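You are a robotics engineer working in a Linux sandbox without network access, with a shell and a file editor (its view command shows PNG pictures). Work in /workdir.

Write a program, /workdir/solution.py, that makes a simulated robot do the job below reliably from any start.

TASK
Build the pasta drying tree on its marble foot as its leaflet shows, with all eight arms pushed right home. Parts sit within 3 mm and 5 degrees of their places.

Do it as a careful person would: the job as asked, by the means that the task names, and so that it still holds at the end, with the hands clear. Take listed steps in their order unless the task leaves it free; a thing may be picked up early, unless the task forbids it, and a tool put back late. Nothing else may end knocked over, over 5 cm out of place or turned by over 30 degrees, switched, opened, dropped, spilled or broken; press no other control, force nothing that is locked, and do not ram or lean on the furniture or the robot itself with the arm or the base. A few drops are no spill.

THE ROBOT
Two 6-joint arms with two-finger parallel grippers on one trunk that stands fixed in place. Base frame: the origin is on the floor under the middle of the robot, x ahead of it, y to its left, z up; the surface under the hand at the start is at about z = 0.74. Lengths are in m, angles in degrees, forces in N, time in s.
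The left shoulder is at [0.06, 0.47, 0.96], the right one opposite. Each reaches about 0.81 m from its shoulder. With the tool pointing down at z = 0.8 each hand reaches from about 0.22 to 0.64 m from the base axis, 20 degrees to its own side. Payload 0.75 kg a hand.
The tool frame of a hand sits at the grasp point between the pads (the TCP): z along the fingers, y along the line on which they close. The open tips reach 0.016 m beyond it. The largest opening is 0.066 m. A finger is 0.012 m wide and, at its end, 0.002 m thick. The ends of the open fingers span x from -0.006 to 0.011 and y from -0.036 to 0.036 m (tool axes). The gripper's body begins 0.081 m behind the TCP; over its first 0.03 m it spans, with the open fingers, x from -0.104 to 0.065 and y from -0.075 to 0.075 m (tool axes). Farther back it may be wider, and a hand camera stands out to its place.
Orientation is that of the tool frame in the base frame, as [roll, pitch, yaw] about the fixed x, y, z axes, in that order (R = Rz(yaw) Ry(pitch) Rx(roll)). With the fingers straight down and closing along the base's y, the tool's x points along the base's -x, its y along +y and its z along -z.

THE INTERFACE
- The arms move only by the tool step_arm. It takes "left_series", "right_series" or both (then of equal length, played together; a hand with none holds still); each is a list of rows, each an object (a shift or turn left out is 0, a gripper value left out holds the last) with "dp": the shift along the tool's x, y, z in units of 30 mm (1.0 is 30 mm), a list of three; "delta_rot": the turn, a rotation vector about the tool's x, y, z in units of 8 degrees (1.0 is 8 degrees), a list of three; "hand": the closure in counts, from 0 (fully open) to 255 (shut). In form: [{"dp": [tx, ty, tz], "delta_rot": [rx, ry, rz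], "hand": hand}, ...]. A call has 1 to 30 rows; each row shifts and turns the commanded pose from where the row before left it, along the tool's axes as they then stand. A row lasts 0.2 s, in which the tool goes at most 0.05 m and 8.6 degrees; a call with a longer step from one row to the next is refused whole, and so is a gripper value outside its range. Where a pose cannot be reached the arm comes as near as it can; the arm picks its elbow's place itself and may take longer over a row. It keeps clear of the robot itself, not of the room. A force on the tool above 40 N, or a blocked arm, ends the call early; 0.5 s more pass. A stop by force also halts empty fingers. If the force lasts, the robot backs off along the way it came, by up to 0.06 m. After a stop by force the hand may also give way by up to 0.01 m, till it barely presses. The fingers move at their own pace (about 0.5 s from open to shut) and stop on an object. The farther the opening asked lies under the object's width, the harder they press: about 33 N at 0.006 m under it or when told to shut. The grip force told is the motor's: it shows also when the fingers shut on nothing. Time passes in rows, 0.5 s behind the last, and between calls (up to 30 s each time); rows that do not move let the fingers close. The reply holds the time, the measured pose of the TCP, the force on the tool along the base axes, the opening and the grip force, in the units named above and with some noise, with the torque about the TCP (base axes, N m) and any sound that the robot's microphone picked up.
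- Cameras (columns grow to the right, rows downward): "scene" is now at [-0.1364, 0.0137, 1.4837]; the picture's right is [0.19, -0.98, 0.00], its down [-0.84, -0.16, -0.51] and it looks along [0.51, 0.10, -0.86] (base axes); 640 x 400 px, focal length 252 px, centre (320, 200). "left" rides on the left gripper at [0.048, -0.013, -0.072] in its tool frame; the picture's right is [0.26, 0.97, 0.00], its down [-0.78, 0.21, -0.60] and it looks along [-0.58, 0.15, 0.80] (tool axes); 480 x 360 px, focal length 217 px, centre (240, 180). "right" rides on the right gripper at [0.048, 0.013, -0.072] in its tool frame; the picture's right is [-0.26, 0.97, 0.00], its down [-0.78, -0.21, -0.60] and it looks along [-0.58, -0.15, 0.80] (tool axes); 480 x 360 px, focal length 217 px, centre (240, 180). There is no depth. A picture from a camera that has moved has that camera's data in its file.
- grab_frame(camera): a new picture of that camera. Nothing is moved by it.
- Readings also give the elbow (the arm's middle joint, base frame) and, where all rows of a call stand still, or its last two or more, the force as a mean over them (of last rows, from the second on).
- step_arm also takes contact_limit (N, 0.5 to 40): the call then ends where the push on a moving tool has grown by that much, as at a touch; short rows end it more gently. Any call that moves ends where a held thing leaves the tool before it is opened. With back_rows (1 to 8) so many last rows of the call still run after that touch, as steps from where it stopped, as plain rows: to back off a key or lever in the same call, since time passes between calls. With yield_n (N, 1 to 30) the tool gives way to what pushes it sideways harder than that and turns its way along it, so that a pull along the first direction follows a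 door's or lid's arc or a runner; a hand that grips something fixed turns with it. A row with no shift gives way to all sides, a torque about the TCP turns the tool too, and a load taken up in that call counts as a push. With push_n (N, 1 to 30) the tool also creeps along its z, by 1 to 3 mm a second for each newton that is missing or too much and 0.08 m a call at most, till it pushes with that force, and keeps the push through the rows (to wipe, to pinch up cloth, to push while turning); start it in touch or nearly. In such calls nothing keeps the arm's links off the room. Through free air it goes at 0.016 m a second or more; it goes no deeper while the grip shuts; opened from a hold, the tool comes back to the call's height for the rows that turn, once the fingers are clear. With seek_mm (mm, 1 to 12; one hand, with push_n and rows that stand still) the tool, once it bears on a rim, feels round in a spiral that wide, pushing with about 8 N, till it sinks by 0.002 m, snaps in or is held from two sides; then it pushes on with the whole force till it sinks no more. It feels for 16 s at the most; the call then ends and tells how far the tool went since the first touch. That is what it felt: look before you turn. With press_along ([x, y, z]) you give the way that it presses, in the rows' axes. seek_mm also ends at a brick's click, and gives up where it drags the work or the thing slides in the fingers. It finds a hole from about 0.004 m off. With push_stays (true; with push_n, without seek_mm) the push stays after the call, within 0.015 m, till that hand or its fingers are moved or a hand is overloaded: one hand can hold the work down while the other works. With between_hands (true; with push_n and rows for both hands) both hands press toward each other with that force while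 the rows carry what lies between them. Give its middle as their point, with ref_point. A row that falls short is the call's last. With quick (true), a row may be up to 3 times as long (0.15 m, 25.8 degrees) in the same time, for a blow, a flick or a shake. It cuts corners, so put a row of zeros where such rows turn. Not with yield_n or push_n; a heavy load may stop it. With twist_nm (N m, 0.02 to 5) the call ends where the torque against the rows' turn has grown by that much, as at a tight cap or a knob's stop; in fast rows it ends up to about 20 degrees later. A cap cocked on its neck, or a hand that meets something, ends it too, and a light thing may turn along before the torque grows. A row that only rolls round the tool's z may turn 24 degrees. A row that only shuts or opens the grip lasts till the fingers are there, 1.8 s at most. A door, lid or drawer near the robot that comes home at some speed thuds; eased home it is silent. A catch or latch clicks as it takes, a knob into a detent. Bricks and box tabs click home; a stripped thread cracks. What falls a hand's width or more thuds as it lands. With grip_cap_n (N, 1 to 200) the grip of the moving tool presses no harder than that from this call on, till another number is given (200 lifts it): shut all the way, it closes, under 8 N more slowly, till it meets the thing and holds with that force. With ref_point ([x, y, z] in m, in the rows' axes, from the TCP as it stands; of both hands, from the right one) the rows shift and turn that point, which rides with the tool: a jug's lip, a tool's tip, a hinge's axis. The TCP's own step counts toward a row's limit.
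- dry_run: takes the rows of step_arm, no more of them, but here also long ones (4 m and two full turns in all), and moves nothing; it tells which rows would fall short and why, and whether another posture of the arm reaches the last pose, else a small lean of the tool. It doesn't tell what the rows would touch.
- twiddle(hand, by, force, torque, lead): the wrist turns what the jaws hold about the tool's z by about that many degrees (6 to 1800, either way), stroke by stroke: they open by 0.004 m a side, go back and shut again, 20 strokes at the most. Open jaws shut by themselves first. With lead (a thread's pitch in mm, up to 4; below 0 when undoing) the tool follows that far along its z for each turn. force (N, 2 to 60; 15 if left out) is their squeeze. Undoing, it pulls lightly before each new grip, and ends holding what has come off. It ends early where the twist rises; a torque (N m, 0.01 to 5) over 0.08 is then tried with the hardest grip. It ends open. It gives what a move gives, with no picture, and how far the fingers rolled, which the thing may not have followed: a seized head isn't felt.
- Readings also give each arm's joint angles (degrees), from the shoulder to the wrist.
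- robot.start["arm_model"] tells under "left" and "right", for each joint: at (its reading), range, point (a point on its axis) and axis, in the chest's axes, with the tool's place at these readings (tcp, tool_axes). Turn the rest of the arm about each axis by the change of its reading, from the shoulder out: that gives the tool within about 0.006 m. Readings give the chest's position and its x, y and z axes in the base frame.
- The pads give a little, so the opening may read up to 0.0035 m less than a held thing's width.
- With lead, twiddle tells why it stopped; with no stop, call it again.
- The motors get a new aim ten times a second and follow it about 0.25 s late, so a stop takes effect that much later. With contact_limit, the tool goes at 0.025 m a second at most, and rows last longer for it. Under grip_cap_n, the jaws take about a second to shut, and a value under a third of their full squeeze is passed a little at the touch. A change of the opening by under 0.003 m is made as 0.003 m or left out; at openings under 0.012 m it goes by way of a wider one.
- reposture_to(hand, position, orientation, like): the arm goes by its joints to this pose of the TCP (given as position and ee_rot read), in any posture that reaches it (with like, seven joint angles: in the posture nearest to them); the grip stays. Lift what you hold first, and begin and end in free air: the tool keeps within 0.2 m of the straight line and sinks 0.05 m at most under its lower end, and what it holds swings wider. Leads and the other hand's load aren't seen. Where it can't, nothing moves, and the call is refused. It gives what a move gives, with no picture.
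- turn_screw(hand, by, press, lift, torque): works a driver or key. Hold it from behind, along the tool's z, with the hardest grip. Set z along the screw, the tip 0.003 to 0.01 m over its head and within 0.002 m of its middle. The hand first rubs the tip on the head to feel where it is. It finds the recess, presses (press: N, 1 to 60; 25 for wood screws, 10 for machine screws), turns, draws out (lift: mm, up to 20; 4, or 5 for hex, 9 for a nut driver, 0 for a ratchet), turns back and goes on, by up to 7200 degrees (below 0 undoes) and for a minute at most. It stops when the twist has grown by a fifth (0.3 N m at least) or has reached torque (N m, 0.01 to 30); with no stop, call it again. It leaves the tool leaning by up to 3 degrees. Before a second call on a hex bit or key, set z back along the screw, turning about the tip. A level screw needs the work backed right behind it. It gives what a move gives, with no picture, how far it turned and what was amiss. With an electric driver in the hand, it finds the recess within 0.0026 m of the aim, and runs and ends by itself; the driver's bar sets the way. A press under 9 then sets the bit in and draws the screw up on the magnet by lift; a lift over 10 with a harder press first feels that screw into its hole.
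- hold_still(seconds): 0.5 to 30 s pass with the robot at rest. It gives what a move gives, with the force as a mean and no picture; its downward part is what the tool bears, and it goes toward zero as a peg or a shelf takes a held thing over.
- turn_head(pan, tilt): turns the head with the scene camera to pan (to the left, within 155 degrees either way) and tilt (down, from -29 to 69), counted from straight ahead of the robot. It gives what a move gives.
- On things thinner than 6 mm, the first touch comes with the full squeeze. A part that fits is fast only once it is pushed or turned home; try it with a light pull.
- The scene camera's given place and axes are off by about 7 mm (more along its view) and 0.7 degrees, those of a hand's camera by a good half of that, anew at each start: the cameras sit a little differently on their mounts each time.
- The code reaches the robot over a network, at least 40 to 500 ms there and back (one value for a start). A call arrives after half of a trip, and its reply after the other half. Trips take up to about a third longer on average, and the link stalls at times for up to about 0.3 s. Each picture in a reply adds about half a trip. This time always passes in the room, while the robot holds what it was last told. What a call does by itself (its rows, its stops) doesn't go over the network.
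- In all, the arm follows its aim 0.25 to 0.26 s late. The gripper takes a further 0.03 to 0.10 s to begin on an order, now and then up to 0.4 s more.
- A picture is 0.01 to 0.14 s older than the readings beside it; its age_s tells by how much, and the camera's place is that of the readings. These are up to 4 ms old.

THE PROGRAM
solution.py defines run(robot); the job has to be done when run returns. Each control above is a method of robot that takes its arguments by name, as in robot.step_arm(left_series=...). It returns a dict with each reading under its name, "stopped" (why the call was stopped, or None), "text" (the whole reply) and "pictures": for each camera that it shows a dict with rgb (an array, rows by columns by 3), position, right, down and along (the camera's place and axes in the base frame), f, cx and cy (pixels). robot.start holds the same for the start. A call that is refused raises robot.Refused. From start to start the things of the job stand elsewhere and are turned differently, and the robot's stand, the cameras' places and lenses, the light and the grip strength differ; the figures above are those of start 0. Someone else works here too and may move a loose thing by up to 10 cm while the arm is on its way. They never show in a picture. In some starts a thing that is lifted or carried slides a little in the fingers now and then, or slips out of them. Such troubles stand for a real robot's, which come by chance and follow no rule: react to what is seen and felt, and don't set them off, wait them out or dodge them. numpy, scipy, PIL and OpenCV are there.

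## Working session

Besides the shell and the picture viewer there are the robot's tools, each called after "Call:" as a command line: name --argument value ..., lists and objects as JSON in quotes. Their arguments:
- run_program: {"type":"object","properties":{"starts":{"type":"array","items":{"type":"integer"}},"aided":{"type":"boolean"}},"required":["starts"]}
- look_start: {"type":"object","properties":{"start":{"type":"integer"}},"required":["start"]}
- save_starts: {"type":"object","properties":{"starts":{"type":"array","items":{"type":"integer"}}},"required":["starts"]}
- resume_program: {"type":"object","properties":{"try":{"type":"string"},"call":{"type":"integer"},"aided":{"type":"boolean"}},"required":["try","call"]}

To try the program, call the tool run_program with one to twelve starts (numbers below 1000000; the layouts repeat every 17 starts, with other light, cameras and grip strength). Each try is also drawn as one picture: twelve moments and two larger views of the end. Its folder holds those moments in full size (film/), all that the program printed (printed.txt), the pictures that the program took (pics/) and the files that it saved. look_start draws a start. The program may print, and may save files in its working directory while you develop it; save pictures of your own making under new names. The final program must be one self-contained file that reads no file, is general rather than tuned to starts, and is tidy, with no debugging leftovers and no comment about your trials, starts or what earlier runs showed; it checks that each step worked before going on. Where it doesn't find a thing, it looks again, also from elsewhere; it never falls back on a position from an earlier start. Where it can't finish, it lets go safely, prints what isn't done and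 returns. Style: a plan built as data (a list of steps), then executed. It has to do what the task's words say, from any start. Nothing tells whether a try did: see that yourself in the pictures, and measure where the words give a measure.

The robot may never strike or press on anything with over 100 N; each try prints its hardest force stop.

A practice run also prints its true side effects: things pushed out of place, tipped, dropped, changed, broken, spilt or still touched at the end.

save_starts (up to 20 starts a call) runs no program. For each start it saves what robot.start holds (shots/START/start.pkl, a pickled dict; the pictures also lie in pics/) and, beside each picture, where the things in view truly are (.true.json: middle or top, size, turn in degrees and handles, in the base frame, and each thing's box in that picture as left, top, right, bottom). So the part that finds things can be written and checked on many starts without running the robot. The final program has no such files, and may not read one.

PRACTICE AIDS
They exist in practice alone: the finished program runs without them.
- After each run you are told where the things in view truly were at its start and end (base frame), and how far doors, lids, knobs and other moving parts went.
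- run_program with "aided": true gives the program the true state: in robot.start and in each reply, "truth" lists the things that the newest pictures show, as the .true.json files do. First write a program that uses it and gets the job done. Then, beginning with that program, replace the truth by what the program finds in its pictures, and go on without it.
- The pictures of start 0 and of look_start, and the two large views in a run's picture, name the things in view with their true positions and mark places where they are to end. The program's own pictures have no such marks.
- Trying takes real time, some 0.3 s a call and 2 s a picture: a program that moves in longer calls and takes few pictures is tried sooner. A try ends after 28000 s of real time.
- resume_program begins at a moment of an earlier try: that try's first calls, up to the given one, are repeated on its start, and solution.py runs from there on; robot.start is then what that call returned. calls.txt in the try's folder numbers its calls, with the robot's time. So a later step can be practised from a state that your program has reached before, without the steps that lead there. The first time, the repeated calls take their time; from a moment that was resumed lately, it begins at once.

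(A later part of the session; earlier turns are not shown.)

```bash
cd /workdir && wc -l src/*.py && cat src/10_geometry.py src/20_shapes.py src/30_view.py
```

```text
  127 src/10_geometry.py
  162 src/20_shapes.py
  142 src/30_view.py
  231 src/40_belief.py
  247 src/45_sight.py
  167 src/50_arm.py
   91 src/55_space.py
  169 src/60_cell.py
  200 src/70_hands.py
  295 src/75_build.py
   55 src/80_plan.py
 1886 total
from collections import Counter, namedtuple
from itertools import combinations, product

import cv2
import numpy as np
from scipy.sparse.csgraph import dijkstra
from scipy.spatial import ConvexHull

MM = 0.001
DEG = np.pi / 180
TABLE = 0.74
UP = np.array([0.0, 0.0, 1.0])


class Trouble(Exception):
    """A step did not work out."""


# ---------------------------------------------------------------- geometry

def unit(v):
    return v / (np.linalg.norm(v, axis=-1, keepdims=True) + 1e-15)


def spin(vector):
    """Rotation matrix of a rotation vector."""
    return cv2.Rodrigues(np.asarray(vector, float))[0]


def spin_of(R):
    """Rotation vector of a rotation matrix."""
    half = np.array([R[2, 1] - R[1, 2], R[0, 2] - R[2, 0], R[1, 0] - R[0, 1]]) / 2
    return half if np.trace(R) > 2.9999 else cv2.Rodrigues(np.ascontiguousarray(R))[0].ravel()


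def about_x(degrees):
    return spin([degrees * DEG, 0, 0])


def about_y(degrees):
    return spin([0, degrees * DEG, 0])


def about_z(degrees):
    return spin([0, 0, degrees * DEG])


def frame(R=np.eye(3), p=(0, 0, 0)):
    T = np.eye(4)
    T[:3, :3], T[:3, 3] = R, p
    return T


def shift(*p):
    return frame(p=np.ravel(p))


def inverse(T):
    return frame(T[:3, :3].T, -T[:3, :3].T @ T[:3, 3])


def carry(T, points):
    return np.asarray(points) @ T[:3, :3].T + T[:3, 3]


def nudge(T, twist):
    """T shifted, and turned about its own origin, along its parent's axes."""
    return frame(spin(twist[3:]) @ T[:3, :3], T[:3, 3] + twist[:3])


def gap(A, B):
    """The twist that nudges B into A."""
    return np.r_[A[:3, 3] - B[:3, 3], spin_of(A[:3, :3] @ B[:3, :3].T)]


def spatial(R, origin):
    """Maps a twist about origin, in the axes R, to one about the world's origin."""
    return np.block([[R, np.cross(origin, R.T).T], [np.zeros((3, 3)), R]])


def spread(mm, degrees):
    """Covariance of a pose with these deviations in place and turn."""
    return np.diag(np.r_[np.ones(3) * mm * MM, np.ones(3) * degrees * DEG] ** 2)


def ramp(x, zero, one):
    return np.clip((x - zero) / (one - zero), 0, 1)


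def heading(v):
    return np.arctan2(v[1], v[0]) / DEG


def level(degrees):
    return np.array([np.cos(degrees * DEG), np.sin(degrees * DEG), 0])


def wrap(degrees, period=360):
    return (degrees + period / 2) % period - period / 2


def slope_of(T):
    """The angle between a frame's z axis and its parent's."""
    return np.arccos(np.clip(T[2, 2], -1, 1)) / DEG


def pointing(p, azimuth, tilt):
    """Tool pose at p whose fingers close level and lean from straight down toward azimuth."""
    return frame(about_z(azimuth) @ about_y(-tilt) @ np.diag([-1.0, 1, -1]), p)


def from_segment(points, a, b):
    """Distance of points from the line segment between a and b."""
    along = np.clip((points - a) @ (b - a) / max((b - a) @ (b - a), 1e-12), 0, 1)
    return np.linalg.norm(points - a - np.multiply.outer(along, b - a), axis=-1)


def cuboid(*spans):
    return np.array(list(product(*spans))) * MM


def skin(hulls, pitch=7 * MM):
    """Points along the edges of convex hulls."""
    points = [np.linspace(hull[a], hull[b], int(np.linalg.norm(hull[a] - hull[b]) / pitch) + 2) for hull in hulls
              for a, b in {pair for face in ConvexHull(hull).simplices for pair in combinations(sorted(face), 2)}]
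    points = np.vstack([*hulls, *points])
    return points[np.unique(np.round(points / pitch), axis=0, return_index=True)[1]]


# ------------------------------------------------------------------ shapes

class Shape:
    """Convex solids about a z axis, with points along their edges."""

    def __init__(self, height, radius):
        self.height, self.radius = height * MM, radius * MM
        self.rows, self.solids, self.hulls, self.ball = [], [], [], None

    def edge(self, a, b, face1, face2, soft=False, pitch=2 * MM, margin=MM):
        """A soft edge shows only where it is part of the outline."""
        length = np.linalg.norm(b - a)
        count = max(1, round((length - 2 * margin) / pitch))
        for k in range(count):
            t = (margin + (length - 2 * margin) * (k + 0.5) / count) / length
            self.rows.append(np.r_[a + (b - a) * t, (b - a) / length, face1, face2, soft])

    def solid(self, normals, corners):
        self.solids.append((normals, (corners @ normals.T).max(0)))
        self.hulls.append(corners)

    def prism(self, sides, profile, soft=(), pitch=2 * MM):
        """profile lists (radius, z) in mm from the bottom up; many sides make it round."""
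        profile = np.array(profile) * MM
        angle = 2 * np.pi * np.arange(sides) / sides
        corner = np.c_[np.cos(angle + np.pi / sides), np.sin(angle + np.pi / sides)]
        corner /= np.cos(np.pi / sides) if sides <= 8 else 1
        rings = [np.c_[r * corner, np.full(sides, z)] for r, z in profile]
        walls = [unit(np.c_[dz * np.cos(angle), dz * np.sin(angle), np.full(sides, -dr)])
                 for dr, dz in np.diff(profile, axis=0)]
        faces = [np.tile(-UP, (sides, 1)), *walls, np.tile(UP, (sides, 1))]
        for j, ring in enumerate(rings):
            for i in range(sides):
                self.edge(ring[i - 1], ring[i], faces[j][i], faces[j + 1][i], j in soft, pitch,
                          MM if sides <= 8 else 0)
                if j < len(walls) and profile[j + 1, 1] - profile[j, 1] > 3 * MM:
                    self.edge(ring[i], rings[j + 1][i], walls[j][i], walls[j][(i + 1) % sides],
                              sides > 8, pitch)
        self.solid(np.vstack([*walls, UP, -UP]), np.vstack(rings))
        return self

    def tenon(self):
        z = self.height / MM
        return self.prism(4, [(8, z), (8, z + 13.5), (6.5, z + 15)], soft=(2,))

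    def holes(self, first):
        for out in (level(first + 90 * k) for k in range(4)):
            side = np.cross(UP, out)
            for a in np.arange(16) * np.pi / 8:
                point = out * self.radius + UP * HOLE_Z + HOLE_R * (np.cos(a) * side + np.sin(a) * UP)
                self.rows.append(np.r_[point, np.cos(a) * UP - np.sin(a) * side, out, out, False])
        return self

    def sphere(self, z, radius):
        self.ball = (UP * z, radius)
        k = np.arange(60) + 0.5
        rise, angle = 1 - k / 30, np.pi * (1 + 5 ** 0.5) * k
        normals = np.c_[np.sqrt(1 - rise ** 2)[:, None] * np.c_[np.cos(angle), np.sin(angle)], rise]
        self.solid(normals, UP * z + normals * radius * 0.97)
        return self

    def hides(self, eye, points, grow=0.0):
        """Which points lie behind this shape as seen from eye."""
        rays, hidden = points - eye, np.zeros(len(points), bool)
        for normals, offsets in self.solids:
            rate = rays @ normals.T
            t = (offsets + grow - normals @ eye) / np.where(abs(rate) < 1e-12, 1e-12, rate)
            enter = np.where(rate < 0, t, 0).max(1).clip(0)
            leave = np.where(rate >= 0, t, 1).min(1).clip(None, 1)
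            hidden |= (leave - enter) * np.linalg.norm(rays, axis=1) > 1.2 * MM
        return hidden

    def filling(self, grow):
        """Points spread over the shape's main body, grown or shrunk by this much."""
        corners = np.vstack(self.hulls if self.ball else self.hulls[:1])
        heights = np.linspace(corners[:, 2].min() - grow, corners[:, 2].max() + grow, 5 + int(self.height / 0.015))
        return np.array([level(45 * k) * (self.radius + grow) + UP * z for z in heights for k in range(8)])

    def outline(self, eye):
        """The edge points that show from eye, and the edges' directions."""
        rows = self.rows = np.asarray(self.rows)
        sight = unit(eye - rows[:, :3])
        a, b = (sight * rows[:, 6:9]).sum(1), (sight * rows[:, 9:12]).sum(1)
        rows = rows[np.where(rows[:, 12] > 0, a * b < 0, np.maximum(a, b) > 0.04), :6]
        if self.ball:
            centre, radius = self.ball
            toward, ratio = unit(eye - centre), radius / np.linalg.norm(eye - centre)
            u = unit(np.cross(toward, [0.01, 0, 1]))
            angle = np.arange(48)[:, None] * np.pi / 24
            out = np.cos(angle) * u + np.sin(angle) * np.cross(toward, u)
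            rim = centre + radius * (toward * ratio + out * np.sqrt(1 - ratio ** 2))
            rows = np.vstack([rows, np.c_[rim, np.cross(toward, out)]])
        rows = rows[~self.hides(eye, rows[:, :3], -0.1 * MM)] if self.solids else rows
        return rows[:, :3], rows[:, 3:]


def block(sides, radius, height):
    return Shape(height, radius).prism(sides, [(radius, 0), (radius, height)])


HOLE_Z, HOLE_R, HOLE_DEPTH = 25 * MM, 5.6 * MM, 22 * MM
HALF_ARM = 75 * MM
TENON = 15 * MM
PLAY = 2.0  # degrees that a part can turn either way on its tenon
DROOP = 1.7  # degrees that an arm sinks in its hole


def turns(*degrees):
    return [frame(about_z(turn)) for turn in degrees]


# rests: the tilts at which it can lie on a table; likenesses: other poses in which it looks much the same;
# grip: the height and the width at which it is gripped; first_hole: a hub's holes, in degrees from its tenon's faces
Kind = namedtuple("Kind", "shape colour rests likenesses grip first_hole", defaults=(None,))
KINDS = {
    "foot": Kind(Shape(26, 75).prism(64, [(75, 3), (75, 24), (73, 26)], (1, 2), 5 * MM).tenon(), "white", [0],
                 turns(*range(-40, 50, 8)), (41, 16)),
    "column": Kind(block(4, 17, 130).tenon(), "wood", [0, 90], [], (65, 34)),
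    "dark hub": Kind(block(8, 28, 36).tenon().holes(45), "brown", [0, 90, 145, 180], turns(45), (24, 56), 45),
    "spacer": Kind(block(4, 17, 40).tenon(), "wood", [0, 90, 180], [], (25, 34)),
    "teal hub": Kind(block(8, 28, 36).tenon().holes(0), "teal", [0, 90, 145, 180], turns(45), (24, 56), 0),
    "finial": Kind(block(4, 17, 20).sphere(35 * MM, 18 * MM), "yellow", [0, 88], [], (16, 34)),
    "arm": Kind(Shape(150, 5).prism(20, [(3.5, -75), (5, -73.5), (5, 73.5), (3.5, 75)], (0, 1, 2, 3)), "wood", [90],
                [shift(0, 0, slide * MM) for slide in range(-21, 22, 3)], (0, 10)),
}
RACK_HEIGHT = 21 * MM
RACK_BLOCKS = [cuboid((-50, 50), (-135, 135), (-50, 6)), cuboid((-50, -41), (-135, 135), (-50, 21)),
               cuboid((41, 50), (-135, 135), (-50, 21))]
LYING = frame(about_y(90))
PAD = shift(-2 * MM, 0, 10 * MM)  # the middle of the finger pads, in the tool frame
APPROACH, LIFT = 75 * MM, 30 * MM  # the straight ways in to a grasp and up from it

# A finger in the tool frame (mm, y outward from its pad): its hulls, and the edges that its camera sees.
FINGER_HULLS = [
    np.array([[-3.3, 0, 17], [5, 0, 17], [6, 2.3, 17], [-3.3, 2.3, 17], [-26.5, 6.5, -49], [-26, 28, -49],
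              [17.5, 6.2, -39.5], [17, 24.7, -34.7]]) * MM,
    np.array([[x, y, z] for x, z in ((-27, -49), (-27, -70), (18, -39), (24, -43), (27.5, -49), (27, -70))
              for y in (2.5 - z / 10, 31)]) * MM]
FINGER_EDGES = np.array([
    [[6.37, 2.32, 17.16], [17.01, 24.63, -34.67]], [[-3.08, 0.13, 16.7], [-26.54, 6.56, -49.13]],
    [[-3.08, 0.13, 16.7], [4.4, 0.08, 16.57]], [[0.22, 2.12, -0.85], [-19.35, 7.42, -55.51]],
    [[0.22, 2.12, -0.85], [9.1, 5.94, -42.89]]]) * MM


def both_fingers(points, width):
    return [(points + [0, width / 2, 0]) * [1, sign, 1] for sign in (1, -1)]


def finger_shape(width, edges=FINGER_EDGES):
    shape = Shape(0, 30)
    for a, b in np.concatenate(both_fingers(edges, width)):
        shape.edge(a, b, [1, 0, 0], [0, 0, -1], pitch=2.5 * MM, margin=2.5 * MM)
    return shape


def hand_hulls(width):
    finger = [np.vstack([FINGER_HULLS[0], cuboid((-6, 11), (0, 2), (16,))]), FINGER_HULLS[1]]
    return [side for hull in finger for side in both_fingers(hull, width)] + [
        cuboid((-24, 24), (-75, 75), (-97, -66)), cuboid((24, 66), (-26, 26), (-95, -66)),
        cuboid((-106, -20), (-24, 24), (-135, -95)), cuboid((-35, 35), (-35, 35), (-235, -95))]


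# ---------------------------------------------------------------- pictures

class Fit(namedtuple("Fit", "T share count information pull", defaults=(0.0, 0, None, None))):
    """A pose laid over a picture: of count visible edge points, this share was found in place."""

    @property
    def merit(self):
        return self.count * (self.share - 0.4)


class View:
    """A picture, with the means to lay shapes over its edges. Poses are in the camera's frame."""

    def __init__(self, picture, camera):
        self.rgb, self.f, self.camera = picture["rgb"], picture["f"], camera
        self.centre = np.array([picture["cx"], picture["cy"]]) - 0.5
        self.tones = cv2.GaussianBlur(self.rgb.astype(np.float32) + 40, (0, 0), 0.7)
        self.free = np.ones(self.rgb.shape[:2], bool)
        self.slopes = self.colours = None

    def pixels(self, points):
        return points[..., :2] / np.maximum(points[..., 2:], 5 * MM) * self.f + self.centre

    def sample(self, image, pixels):
        """Values of image at pixels; 0 outside the picture."""
        at = np.round(pixels).astype(int)
        inside = ((at >= 3) & (at < np.array(self.free.shape[::-1]) - 3)).all(-1)
        return np.where(inside, image[at[..., 1] * inside, at[..., 0] * inside], 0)

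    def on_plane(self, image, points):
        """Values of image at points given in the room."""
        return self.sample(image * self.free, self.pixels(carry(inverse(self.camera.world()), points)))

    def colour(self, name, table_points):
        """How much each pixel looks like this colour, judged against the table top's own."""
        if self.colours is None:
            logs = np.log(cv2.GaussianBlur(self.rgb.astype(np.float32), (0, 0), 0.7) + 10)
            tints = logs[..., 0] - logs[..., 1], logs[..., 2] - logs[..., 1], logs[..., 1]
            seen = np.array([self.on_plane(tint, table_points) for tint in tints]).T
            seen = seen[(seen[:, 2] > 4.5) & (seen[:, 0] > -0.4)]
            if len(seen) > len(self.camera.tints):
                self.camera.tints = seen
            seen = self.camera.tints
            if len(seen) < 20:
                return np.zeros(self.free.shape)
            mint = np.median(seen[abs(seen[:, 0] - np.percentile(seen[:, 0], 20)) < 0.04], axis=0)
            red, blue, light = (tint - own for tint, own in zip(tints, mint))
            warm, yellow = ramp(red, 0.08, 0.16), -blue / np.maximum(red, 0.05)
            self.colours = {
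                "table": ramp(np.maximum(abs(red), abs(blue)), 0.09, 0.05) * ramp(light, -1.1, -0.8),
                "white": ramp(abs(red - 0.14), 0.11, 0.07) * ramp(blue, -0.05, 0) * ramp(light, -0.7, -0.4),
                "wood": warm * ramp(abs(yellow - 1.15), 0.95, 0.65) * ramp(light, -1.3, -0.9),
                "yellow": ramp(yellow, 1.7, 2.2) * ramp(blue, -0.2, -0.35),
                "brown": warm * ramp(light, -0.15, -0.3) * np.maximum(ramp(yellow, 0.65, 0.4), ramp(light, -0.9, -1.2)),
                "teal": ramp(red, -0.12, -0.22)}
        return self.colours[name]

    def cover(self, hulls, grow=0):
        """The part of the picture that these convex hulls fill."""
        mask = np.zeros(self.free.shape, np.uint8)
        for hull in hulls:
            if hull[:, 2].max() > 0.01:
                cv2.fillConvexPoly(mask, cv2.convexHull(np.round(self.pixels(hull)).astype(np.int32)), 1)
        return cv2.dilate(mask, cv2.getStructuringElement(cv2.MORPH_ELLIPSE, (2 * grow + 1,) * 2)) > 0

    def edges(self, shape, T, others=()):
        """The shape's visible edge points, their pixels and the edges' normals in the picture."""
        points, along = shape.outline(inverse(T)[:3, 3])
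        points, along = carry(T, points), along @ T[:3, :3].T
        shown = (points[:, 2] > 0.02) & (self.sample(self.free, self.pixels(points)) > 0)
        for other, there in others:
            back = inverse(there)
            shown[shown] = ~other.hides(back[:3, 3], carry(back, points[shown]), 0.8 * MM)
        points, along = points[shown], along[shown]
        pixels = self.pixels(points)
        tangent = unit(self.pixels(points + 1e-4 * along) - pixels)
        return points, pixels, np.c_[-tangent[:, 1], tangent[:, 0]]

    def match(self, pixels, normals, reach):
        """Offset and strength of the likeliest edge within reach of each pixel."""
        steps = np.arange(-reach - 1.5, reach + 1.51, 0.5)
        line = pixels[:, None] + steps[:, None] * normals[:, None]
        profile = 0
        for aside in (-1, 0, 1):
            at = (line + aside * normals[:, None, ::-1] * [1, -1]).astype(np.float32)
            profile += cv2.remap(self.tones, at, None, cv2.INTER_CUBIC, borderMode=cv2.BORDER_REPLICATE)
        profile *= 100 / profile.mean(1, keepdims=True)
        slope = np.linalg.norm(profile[:, 2:] - profile[:, :-2], axis=2)
        before, here, after = slope[:, :-2], slope[:, 1:-1], slope[:, 2:]
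        offset = steps[2:-2] + 0.25 * np.clip((before - after) / np.minimum(before - 2 * here + after, -1e-6), -1, 1)
        strength = np.where((here >= before) & (here > after), here, 0)
        best = np.arange(len(pixels)), (np.sqrt(strength) * np.exp(-0.8 * (offset / reach) ** 2)).argmax(1)
        return offset[best], strength[best]

    def fit(self, shape, T, expected, doubt, others=(), reaches=(5, 4, 3, 2.5, 2, 2)):
        """Refines T against the edges, given the pose expected with the covariance doubt."""
        prior = np.linalg.inv(doubt)
        for reach in reaches:
            points, pixels, normals = self.edges(shape, T, others)
            if len(points) < 12:
                return Fit(T)
            offset, strength = self.match(pixels, normals, reach)
            depth = points[:, 2:]
            rate = self.f * np.c_[normals / depth, -(normals * points[:, :2]).sum(1, keepdims=True) / depth ** 2]
            J = np.c_[rate, np.cross(points - T[:3, 3], rate)]
            trust = np.clip(strength / 12, 0, 1) * (strength > 2) / (0.3 * reach) ** 2
            step, pull = np.zeros(6), prior @ gap(expected, T)
            for width in (0.5, 0.5, 0.25, 0.25, 0.25):
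                weight = trust / (1 + ((offset - J @ step) / (width * reach)) ** 2) ** 2
                information = J.T @ (J * weight[:, None])
                step = np.linalg.solve(information + prior, J.T @ (weight * offset) + pull)
            T = nudge(T, step)
        rest = offset - J @ step
        share = np.mean((abs(rest) < 0.8) & (strength > 3))
        return Fit(T, share, len(points), information, J.T @ (weight * rest))

    def search(self, shape, poses, span, others=()):
        """Slides each pose up to span pixels over the picture; returns them best first."""
        if self.slopes is None:
            soft = cv2.GaussianBlur(np.log(self.tones) * 100, (0, 0), 0.8)
            dx, dy = cv2.Sobel(soft, -1, 1, 0) / 8, cv2.Sobel(soft, -1, 0, 1) / 8
            maps = []
            for c, s, _ in (level(22.5 * k).astype(np.float32) for k in range(8)):
                across = (np.linalg.norm(dx * c + dy * s, axis=2) - np.linalg.norm(dy * c - dx * s, axis=2)).clip(0)
                across = np.where(self.free, across / (across + 5), 0.15).astype(np.float32)
                maps.append(cv2.GaussianBlur(cv2.dilate(across, np.ones((3, 3))), (0, 0), 1))
            self.slopes = np.pad(maps, ((0, 0), (60, 60), (60, 60)))
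        span, found = int(min(span, 60)), []
        for T in poses:
            points, pixels, normals = self.edges(shape, T, others)
            if len(points) < 12:
                continue
            kinds = np.round(np.arctan2(normals[:, 1], normals[:, 0]) * 8 / np.pi).astype(int) % 8
            score = sum(self.slopes[kind, y - span:y + span + 1, x - span:x + span + 1]
                        for kind, (x, y) in zip(kinds, np.round(pixels).astype(int) + 60)) / (len(points) + 15)
            down, right = np.array(np.unravel_index(score.argmax(), score.shape)) - span
            ray = points.mean(0) / points[:, 2].mean()
            swing = np.cross(unit(ray), unit(ray + np.array([right, down, 0]) / self.f))
            found.append((score.max(), frame(spin(swing)) @ T))
        return [T for _, T in sorted(found, key=lambda entry: -entry[0])]
```

```bash
cd /workdir && cat src/40_belief.py src/45_sight.py
```

```text
# ------------------------------------------------------------------ belief

class Belief:
    """A Kalman filter over a tree of frames: the arms' errors, the cameras and the parts."""

    def __init__(self):
        self.nodes, self.P = [], np.zeros((0, 0))

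    def add(self, node):
        self.nodes.append(node)
        self.P = np.pad(self.P, (0, 6))
        return slice(len(self.P) - 6, len(self.P))

    def relative(self, node, other):
        """The pose of node in other's frame, and how it varies with the filter's state."""
        T, there = node.world(), other.world()
        axes = spatial(there[:3, :3], T[:3, 3])
        return inverse(there) @ T, np.linalg.solve(axes, node.rates() - other.rates())

    def learn(self, node, other, T, information, pull=np.zeros(6)):
        """Takes in that node was measured at T in other's frame."""
        done = np.zeros(len(self.P))
        for _ in range(3):
            now, G = self.relative(node, other)
            gain = self.P @ G.T @ np.linalg.inv(np.eye(6) + information @ G @ self.P @ G.T)
            change = gain @ (information @ (gap(T, now) + G @ done) + pull)
            for each in self.nodes:
                each.correct((change - done)[each.states])
            done = change
        self.P -= gain @ information @ G @ self.P
        self.P = (self.P + self.P.T) / 2


class Node:
    """A frame whose pose on its parent is known with some doubt."""

    def __init__(self, belief, parent=None, T=np.eye(4), doubt=spread(0, 0)):
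        self.belief, self.states = belief, belief.add(self)
        self.place(parent, T, doubt)

    def place(self, parent, T, doubt):
        self.parent, self.T = parent, T
        P = self.belief.P
        P[self.states], P[:, self.states] = 0, 0
        P[self.states, self.states] = doubt

    def blur(self, doubt):
        self.belief.P[self.states, self.states] += doubt

    def hand_over(self, parent):
        """Hangs the frame on another parent without moving it."""
        self.T, G = self.belief.relative(self, parent)
        F = np.eye(len(self.belief.P))
        F[self.states] = G
        self.parent, self.belief.P = parent, F @ self.belief.P @ F.T

    def correct(self, change):
        self.T = nudge(self.T, change)

    def world(self):
        return self.T if self.parent is None else self.parent.world() @ self.T

    def own_rates(self):
        return spatial(self.parent.world()[:3, :3], self.world()[:3, 3])

    def rates(self):
        """The frame's twist in the world for a change in each of the filter's states."""
        if self.parent is None:
            return np.zeros((6, len(self.belief.P)))
        rates = self.parent.rates()
        rates[:, self.states] = self.own_rates()
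        return rates

    @property
    def at(self):
        return self.world()[:3, 3]


class Camera(Node):
    tints = ()  # the table top's colours as this camera has shown them


class Part(Node):
    """A part: lost (no parent), loose in the room, in a hand, or fitted at a seat of its host."""

    def __init__(self, belief, name, kind):
        super().__init__(belief)
        self.name, self.kind, self.shape = name, KINDS[kind], KINDS[kind].shape
        self.is_arm, self.skin = kind == "arm", skin(self.shape.hulls)
        self.width = self.kind.grip[1] * MM
        self.opening = 0.026 if self.is_arm else min(self.width + 0.032, 0.066)
        self.end = shift(0, 0, -HALF_ARM * self.is_arm)  # the end that goes into the fit
        self.depth = HOLE_DEPTH if self.is_arm else TENON
        self.slack, self.host, self.seat, self.home = spread(0, 0), None, None, False
        self.origin = None  # the pose from which it was picked up
        self.misses = self.presses = 0  # how often it failed to go in, and was pressed again

    @property
    def tip(self):
        return self.T @ self.end

    def in_pads(self, mm, degrees):
        """The covariance of its pose in the hand, for these deviations about the finger pads."""
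        lever = spatial(np.eye(3), PAD[:3, 3] - self.T[:3, 3])
        return lever @ spread(mm, degrees) @ lever.T

    def axial(self, mm, degrees):
        """The covariance of its pose, for these deviations along and about its own axis."""
        axes = np.kron(np.eye(2), self.T[:3, :3])
        return axes @ spread([0, 0, mm], [0, 0, degrees]) @ axes.T

    def put(self, parent, T, doubt, slack):
        """slack is how far it may turn out to have shifted there."""
        self.place(parent, T, doubt)
        self.slack = slack

    def lose(self):
        """Gives up its place; its pose remains as a hint."""
        self.place(None, self.world(), spread(0, 0))
        self.host, self.home = None, False

    def in_seat(self, mm, degrees):
        """The covariance of its pose on its host, for these deviations about its seated end."""
        lever = spatial(self.seat[:3, :3], self.seat[:3, :3] @ (self.end[:3, 3] + UP * self.depth / 2))
        return lever @ spread(mm, degrees) @ lever.T

    def play(self):
        return self.in_seat(0.4, [0.7, 0.7, PLAY])

    def reseat(self):
        pivot = self.end @ shift(UP * self.depth / 2)
        rest = self.seat @ pivot @ frame(about_y(DROOP * self.is_arm)) @ inverse(pivot)
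        self.put(self.host, rest, self.play(), self.in_seat([2, 2, 6], 3))

    def offset(self):
        """Its pose as seen from its seat."""
        return inverse(self.host.world() @ self.seat) @ self.world()

    def top_seats(self):
        return [frame(about_z(turn), UP * self.shape.height) for turn in (0, 90, 180, 270)]

    def hole_seats(self):
        along = shift(self.shape.radius - HOLE_DEPTH + HALF_ARM, 0, HOLE_Z)
        return [frame(about_z(self.kind.first_hole + turn)) @ along @ LYING for turn in (0, 90, 180, 270)]

    def twins(self):
        """Turns that leave a loose arm looking the same, each with the drawback of gripping it after that."""
        if not self.is_arm or self.host:
            return [(0, np.eye(4))]
        axis = self.world()[:3, 2]
        ends = [about_z(heading(way)) @ about_y(np.arccos(way[2]) / DEG) for way in (axis, -axis)]
        return [(abs(roll) / 10, frame(self.world()[:3, :3].T @ R @ about_z(roll)))
                for R in ends for roll in (0, -15, 15, -30, 30)]

    def grasps(self):
        """Tool poses in the part's frame, each with its drawback."""
        if self.is_arm:
            return [(abs(tilt - 35) / 10 + behind / 15 + rise,
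                     inverse(LYING) @ pointing([behind * MM, 0, rise * MM], 180, tilt) @ inverse(PAD))
                    for behind, tilt, rise in product((14, 40), (15, 25, 35, 45), (0, 4, 7))]
        sides = range(0, 360, 90 if self.kind.first_hole is None else 45)
        return [(abs(tilt - 33) / 10 + 2 * (side % 90 == self.kind.first_hole),
                 pointing(UP * self.kind.grip[0] * MM, side, tilt) @ inverse(PAD))
                for side, tilt in product(sides, range(-35, 170, 10))]

    def fills(self, width):
        """Whether fingers that stopped at this width can be holding it."""
        return -5 * MM < width - self.width < 3.5 * MM

    def below(self):
        """The parts that it stands on, from the foot up."""
        return [*self.host.below(), self.host] if self.host else []

    def rides_on(self, node):
        return self.parent is node or isinstance(self.parent, Part) and self.parent.rides_on(node)

    def hulls(self, T):
        return [carry(T @ self.world(), hull) for hull in self.shape.hulls]


class Linkage(Node):
    """An arm's six joints; its states are the errors of their readings."""

    UPPER, FORE, HAND = np.array([0.06, 0, 0.3]), 0.3, 0.2
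    LOW, HIGH = np.array([-170, -100, 10, -172, 8, -172]), np.array([170, 66, 170, 172, 122, 172])

    def __init__(self, belief, base):
        super().__init__(belief, base, doubt=np.diag(np.array([1.2, 0.7, 0.7, 3, 2, 3]) * DEG) ** 2)
        self.read, self.errors = np.zeros(6), np.zeros(6)

    @classmethod
    def links(cls, q):
        """Axis and a point on it for each joint, and the tool's pose, from the shoulder."""
        turret = about_z(q[0])
        fore = turret @ about_y(q[1] + q[2])
        elbow = turret @ about_y(q[1]) @ cls.UPPER
        wrist = elbow + fore[:, 2] * cls.FORE
        rolled = fore @ about_z(q[3])
        R = rolled @ about_y(q[4]) @ about_z(q[5])
        axes = np.array([UP, turret[:, 1], turret[:, 1], fore[:, 2], rolled[:, 1], R[:, 2]])
        points = np.array([0 * UP, 0 * UP, elbow, wrist, wrist, wrist])
        return axes, points, frame(R, wrist + R[:, 2] * cls.HAND)

    @classmethod
    def solve(cls, T):
        """Joint angles for a tool pose from the shoulder; None if it is out of reach."""
        wrist = T[:3, 3] - cls.HAND * T[:3, 2]
        upper, kink = np.linalg.norm(cls.UPPER), np.arctan2(cls.UPPER[0], cls.UPPER[2])
        cosine = (wrist @ wrist - upper ** 2 - cls.FORE ** 2) / (2 * upper * cls.FORE)
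        if abs(cosine) > 1:
            return None
        bend = np.arccos(cosine)
        lean = np.arctan2(np.hypot(*wrist[:2]), wrist[2])
        lean -= np.arctan2(cls.FORE * np.sin(bend), upper + cls.FORE * cosine)
        M = (about_z(heading(wrist)) @ about_y((lean + bend) / DEG)).T @ T[:3, :3]
        return np.array([heading(wrist) * DEG, lean - kink, bend + kink, np.arctan2(M[1, 2], M[0, 2]),
                         np.arccos(np.clip(M[2, 2], -1, 1)), np.arctan2(M[2, 1], -M[2, 0])]) / DEG

    def correct(self, change):
        self.errors = self.errors + change / DEG

    def world(self):
        return self.parent.world() @ self.links(self.read + self.errors)[2]

    def own_rates(self):
        axes, points, _ = self.links(self.read + self.errors)
        base = self.parent.world()
        axes = axes @ base[:3, :3].T
        return np.c_[np.cross(carry(base, points), axes), axes].T


# ------------------------------------------------------------------- sight

ON_TABLE = spread([5, 5, 0.1], [0.05, 0.05, 6])
TUMBLED = spread([5, 5, 6], [5, 5, 6])


class Table:
    """The free strip of table top between its front edge and the two leaflet stands."""

    def __init__(self, view):
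        grid = self.grid(0.15, 0.95, -0.7, 0.7, 5 * MM)
        mask = view.on_plane(view.colour("table", self.grid(0.3, 0.6, -0.35, 0.4, 0.01).reshape(-1, 3)), grid) > 0.5
        mask = cv2.morphologyEx(mask.astype(np.uint8), cv2.MORPH_OPEN, np.ones((3, 3)))
        _, labels, sizes, _ = cv2.connectedComponentsWithStats(cv2.dilate(mask, np.ones((5, 5))))
        if len(sizes) < 2 or sizes[1:, 4].max() < 4000:
            raise Trouble("the table top is not to be seen")
        mask = (mask > 0) & (labels == 1 + sizes[1:, 4].argmax())
        used = mask.sum(0) > 4
        x, y = np.where(mask, grid[..., 0], np.nan)[:, used], grid[0, used, 1]
        self.right, self.left, self.middle = y.min(), y.max(), (y.min() + y.max()) / 2
        self.front = np.percentile(np.nanmin(x, axis=0), 30)
        self.backs = [np.percentile(np.nanmax(x, axis=0)[side], 65) for side in (y > self.middle, y <= self.middle)]
        self.rack = None

    @staticmethod
    def grid(x0, x1, y0, y1, step):
        x, y = np.mgrid[x0:x1:step, y0:y1:step]
        return np.dstack([x, y, np.full_like(x, TABLE)])

    def inset(self, points):
        """How far inside the strip these points lie."""
        x, y = points[..., 0], points[..., 1]
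        back = np.where(y > self.middle, *self.backs)
        return np.min([x - self.front, back - x, self.left - y, y - self.right], axis=0)

    def spots(self, step, margin):
        points = self.grid(0.17, 0.95, -0.7, 0.7, step).reshape(-1, 3)
        return points[self.inset(points) > margin]

    def on_rack(self, point):
        return self.rack is None or (abs(carry(inverse(self.rack), point)[:2]) < [0.04, 0.14]).all()

    def clearance(self, points):
        """Distance to the top and the rack, and to the robot's own platform and the stands.

        The left stand leans toward the robot, the right one away from it.
        """
        x, y, z = points.T
        over, below = z - (TABLE + 0.27), [z - TABLE]
        if self.rack is not None:
            local = carry(inverse(self.rack), points)
            below += [np.maximum(corners[0] - local, local - corners[-1]).max(1) for corners in RACK_BLOCKS]
        beside = [np.maximum(x - 0.175, z - 0.835),
                  np.max([self.backs[0] - x, over, self.middle - 0.02 - y], axis=0),
                  np.maximum((self.backs[1] - x + 0.55 * (z - TABLE)) * 0.87, over)]
        return np.min(below), np.min(beside)


class Sight:
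    """Finds parts in pictures and keeps the belief in line with them."""

    def __init__(self):
        self.belief = Belief()
        self.room = Node(self.belief)
        self.parts = {name: Part(self.belief, name, name) for name in KINDS if name != "arm"}
        self.parts.update({f"arm {n}": Part(self.belief, f"arm {n}", "arm") for n in range(1, 9)})
        self.table = None
        self.random = np.random.default_rng(0)

    def known(self, but=()):
        return [part for part in self.parts.values() if part.parent is not None and part not in but]

    def loose(self):
        return [part for part in self.known() if part.parent is self.room]

    def blockers(self, view, part):
        """The other parts that may hide some of this one."""
        back = inverse(view.camera.world())
        ray = unit(carry(back, part.at)) if part.parent else None
        others = [(other.shape, back @ other.world()) for other in self.known([part])]
        return [(shape, T) for shape, T in others if ray is None or np.linalg.norm(np.cross(ray, T[:3, 3])) < 0.25]

    def expectation(self, view, part):
        """The part's pose in the camera's frame, its doubt, and the map from the axes of the part's parent."""
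        T, G = self.belief.relative(part, view.camera)
        axes = (inverse(view.camera.world()) @ part.parent.world())[:3, :3]
        return T, G @ self.belief.P @ G.T + spread(0.3, 0.2), np.kron(np.eye(2), axes)

    def best_fit(self, view, part, expected, doubt, poses=None):
        """The best fit within doubt of the expected pose, or near the given poses."""
        others = self.blockers(view, part)
        span = 3 * view.f * np.sqrt(doubt[0, 0] + doubt[1, 1]) / max(expected[2, 3], 0.05)
        starts = [expected]
        if poses is not None:
            starts = view.search(part.shape, poses, 10, others)[:4]
        elif span > 7:
            draws = self.random.multivariate_normal(np.zeros(6), doubt, 24)
            starts += view.search(part.shape, starts + [nudge(expected, x) for x in draws], min(span, 30), others)[:2]
        return max((view.fit(part.shape, T, expected, doubt, others) for T in starts),
                   key=lambda fit: fit.merit, default=Fit(expected))

    def absorb(self, view, part, fit):
        """Learns from a fit, allowing for edges that all lie a little off."""
        ray, distance = unit(fit.T[:3, 3]), np.linalg.norm(fit.T[:3, 3])
        floor = spread(0.15 * distance / view.f / MM, 0.2)
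        floor[:3, :3] += np.outer(ray, ray) * (0.15 * distance ** 2 / view.f / max(part.shape.radius, 0.015)) ** 2
        damp = np.linalg.inv(np.eye(6) + fit.information @ floor)
        self.belief.learn(part, view.camera, fit.T, damp @ fit.information, damp @ fit.pull)

    @staticmethod
    def plausible(T, expected, doubt):
        miss = gap(T, expected)
        return miss @ np.linalg.solve(doubt, miss) < 25

    def track(self, view, part, slack=None, poses=None):
        """Measures a part about where it is believed to be, or within its slack. Returns whether it is there."""
        slack = part.slack if slack is None else slack
        expected, doubt, axes = self.expectation(view, part)
        fit = self.best_fit(view, part, expected, doubt)
        fits = fit.count >= 16 and fit.share >= 0.55 and self.plausible(fit.T, expected, doubt)
        if poses or fit.count >= 16 and (not fits or fit.share < 0.8):
            doubt = doubt + axes @ slack @ axes.T
            wider = self.best_fit(view, part, expected, doubt, poses)
            if (wider.share >= 0.6 and wider.merit > (1.1 * fit.merit + 4 if fits else 0.15 * fit.count + 4)
                    and self.plausible(wider.T, expected, doubt)):
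                part.blur(slack)
                fit, fits = wider, True
        if fits:
            self.absorb(view, part, fit)
        return fits

    def shown(self, view, part):
        """The share of the part's edges that the picture should show."""
        T = inverse(view.camera.world()) @ part.world()
        return len(view.edges(part.shape, T, self.blockers(view, part))[0]) / len(part.shape.outline(inverse(T)[:3, 3])[0])

    def vanished(self, view, part):
        """Whether a loose part's place is in plain view and shows nothing of its colour."""
        if np.linalg.norm(part.at - view.camera.at) > 0.3 or self.shown(view, part) < 0.7:
            return False
        body = view.cover(part.hulls(inverse(view.camera.world()))) & view.free
        return view.colour(part.kind.colour, self.table.spots(0.01, 0.01))[body].mean() < 0.1

    def reconsider(self, view, part):
        """Tries the poses in which a loose part looks much the same. Returns by how much it was turned."""
        T, others = self.belief.relative(part, view.camera)[0], self.blockers(view, part)
        starts = [T, *(T @ like for like in part.kind.likenesses)]
        now, *fits = [view.fit(part.shape, start, start, spread(1, 3), others, (3, 2, 2)) for start in starts]
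        best = max(fits, key=lambda fit: fit.share, default=now)
        if best.share < now.share + 0.015:
            return 0
        change = inverse(T) @ best.T
        turn = heading(change[:3, 0]) * (not part.is_arm)
        part.T = part.T @ frame(about_z(turn), UP * change[2, 3] * part.is_arm)
        part.blur(part.axial(2 * part.is_arm, 3))
        self.track(view, part)
        return abs(turn)

    def resting(self, part, tumbled):
        """The poses in which the part can rest on the table at the origin."""
        for tilt in part.kind.rests if tumbled else part.kind.rests[:1]:
            faces = (0, 45) if 0 < tilt < 180 and len(part.shape.hulls[0]) == 16 else (0,)
            yaws = range(0, 180, 3) if part.is_arm else range(0, 360, 10) if 0 < tilt < 180 else (0,)
            for face, yaw in product(faces, yaws):
                R = about_z(yaw) @ about_y(tilt) @ about_z(face)
                height = -(np.vstack(part.shape.hulls) @ R[2]).min()
                yield frame(R, [0, 0, RACK_HEIGHT if part.is_arm and not tumbled else 0 if tilt == 0 else height])

    def candidates(self, view, part, tumbled=False, count=3):
        """The likeliest poses of a part in the room by its colour, away from the other known parts."""
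        spots, paint = self.table.spots(4 * MM, part.shape.radius - 0.04), self.paint(view, part)
        if view.camera.parent is not self.room:
            spots = spots[np.linalg.norm(spots - view.camera.at, axis=1) < 0.44]
        inner, shell = part.shape.filling(-3 * MM), part.shape.filling(8 * MM)
        found = []
        for rest in self.resting(part, tumbled):
            middle = carry(rest, inner.mean(0))
            near = spots[view.on_plane(paint, spots + middle + rest[:3, 2] * 0.008) > 0.3]
            inside, around = (view.on_plane(paint, near[:, None] + carry(rest, p)).mean(1) for p in (inner, shell))
            score = inside - 0.7 * around
            found += [(score[k], shift(near[k]) @ rest) for k in np.argsort(-score)[:200] if score[k] > 0.25]
        chosen = []
        for _, T in sorted(found, key=lambda entry: -entry[0]):
            middle = carry(T, inner.mean(0))
            if all(np.linalg.norm(carry(other, inner) - middle, axis=1).min() > 0.018 for other in chosen):
                chosen.append(T)
                if len(chosen) == count:
                    break
        return chosen

    def convincing(self, view, part, fit):
        """Whether a fit shows the whole part from near, on the table, and standing out by its colour."""
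        whole = len(part.shape.outline(inverse(fit.T)[:3, 3])[0])
        if (fit.share < 0.65 or fit.count < (0.75 if part.is_arm else 0.65) * whole
                or np.linalg.norm(fit.T[:3, 3]) > 0.42 or self.table.inset((view.camera.world() @ fit.T)[:3, 3]) < -0.03):
            return False
        hulls = [carry(fit.T, hull) for hull in part.shape.hulls]
        paint, body = self.paint(view, part), view.cover(hulls)
        inside = ~(cv2.dilate((~body).astype(np.uint8), np.ones((3, 3))) > 0) & view.free
        around = view.cover(hulls, 5) & ~view.cover(hulls, 2) & view.free
        contrast = paint[inside].mean() - paint[around].mean() if inside.any() and around.any() else 0
        return contrast > (0.7 if part.kind.colour == "wood" else 0.5)

    def paint(self, view, part):
        """How much each pixel has the part's colour, leaving out the other known parts."""
        back = inverse(view.camera.world())
        hulls = [hull for other in self.known([part]) for hull in other.hulls(back)]
        return view.colour(part.kind.colour, self.table.spots(0.01, 0.01)) * ~view.cover(hulls, 1)

    def identify(self, view, part, T, tumbled=False):
        """Looks for the part's edges at a candidate pose; if they are there, that is where it now is."""
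        flat = T[2, 2] > 0.99 and not part.is_arm
        slack = ON_TABLE if flat else TUMBLED
        before = part.parent, part.T, part.slack, self.belief.P.copy()
        was = self.expectation(view, part)[:2] if part.parent is self.room else None
        resting = ON_TABLE if flat or part.is_arm and not tumbled else TUMBLED
        part.put(self.room, T, resting + spread([15, 15, 0], [0, 0, 40]), slack)
        expected, doubt, _ = self.expectation(view, part)
        yaws = range(-45, 45, 6) if abs(T[2, 2]) > 0.99 else (-6, -3, 0, 3, 6)
        back = inverse(view.camera.world())
        fit = self.best_fit(view, part, expected, doubt, [back @ nudge(T, np.r_[0, 0, 0, UP * a * DEG]) for a in yaws])
        seen = self.convincing(view, part, fit) and self.plausible(fit.T, expected, doubt)
        if seen and was and flat:
            same = [fit.T @ frame(about_z(a)) for a in range(0, 360, 90)]
            same = [T for T in same if self.plausible(T, *was)]
            if same:
                part.parent, part.T, part.slack, self.belief.P = before
                fit = fit._replace(T=same[0])
        if seen:
            self.absorb(view, part, fit)
            self.reconsider(view, part)
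        else:
            part.parent, part.T, part.slack, self.belief.P = before
        return seen

    def find(self, view, part, tumbled=False):
        return any(self.identify(view, part, T, tumbled) for T in self.candidates(view, part, tumbled))

    def find_arms(self, view):
        """Adds the loose arms that the picture shows, on the rack or off it, to the known ones."""
        lost = [part for part in self.parts.values() if part.is_arm and part.parent is None]
        for tumbled in (False,) if self.table.rack is None else (False, True):
            for T in self.candidates(view, lost[0], tumbled, len(lost) + 2) if lost else ():
                if lost and (tumbled or self.table.on_rack(T[:3, 3])) and self.identify(view, lost[0], T, tumbled):
                    lost.pop(0)
```

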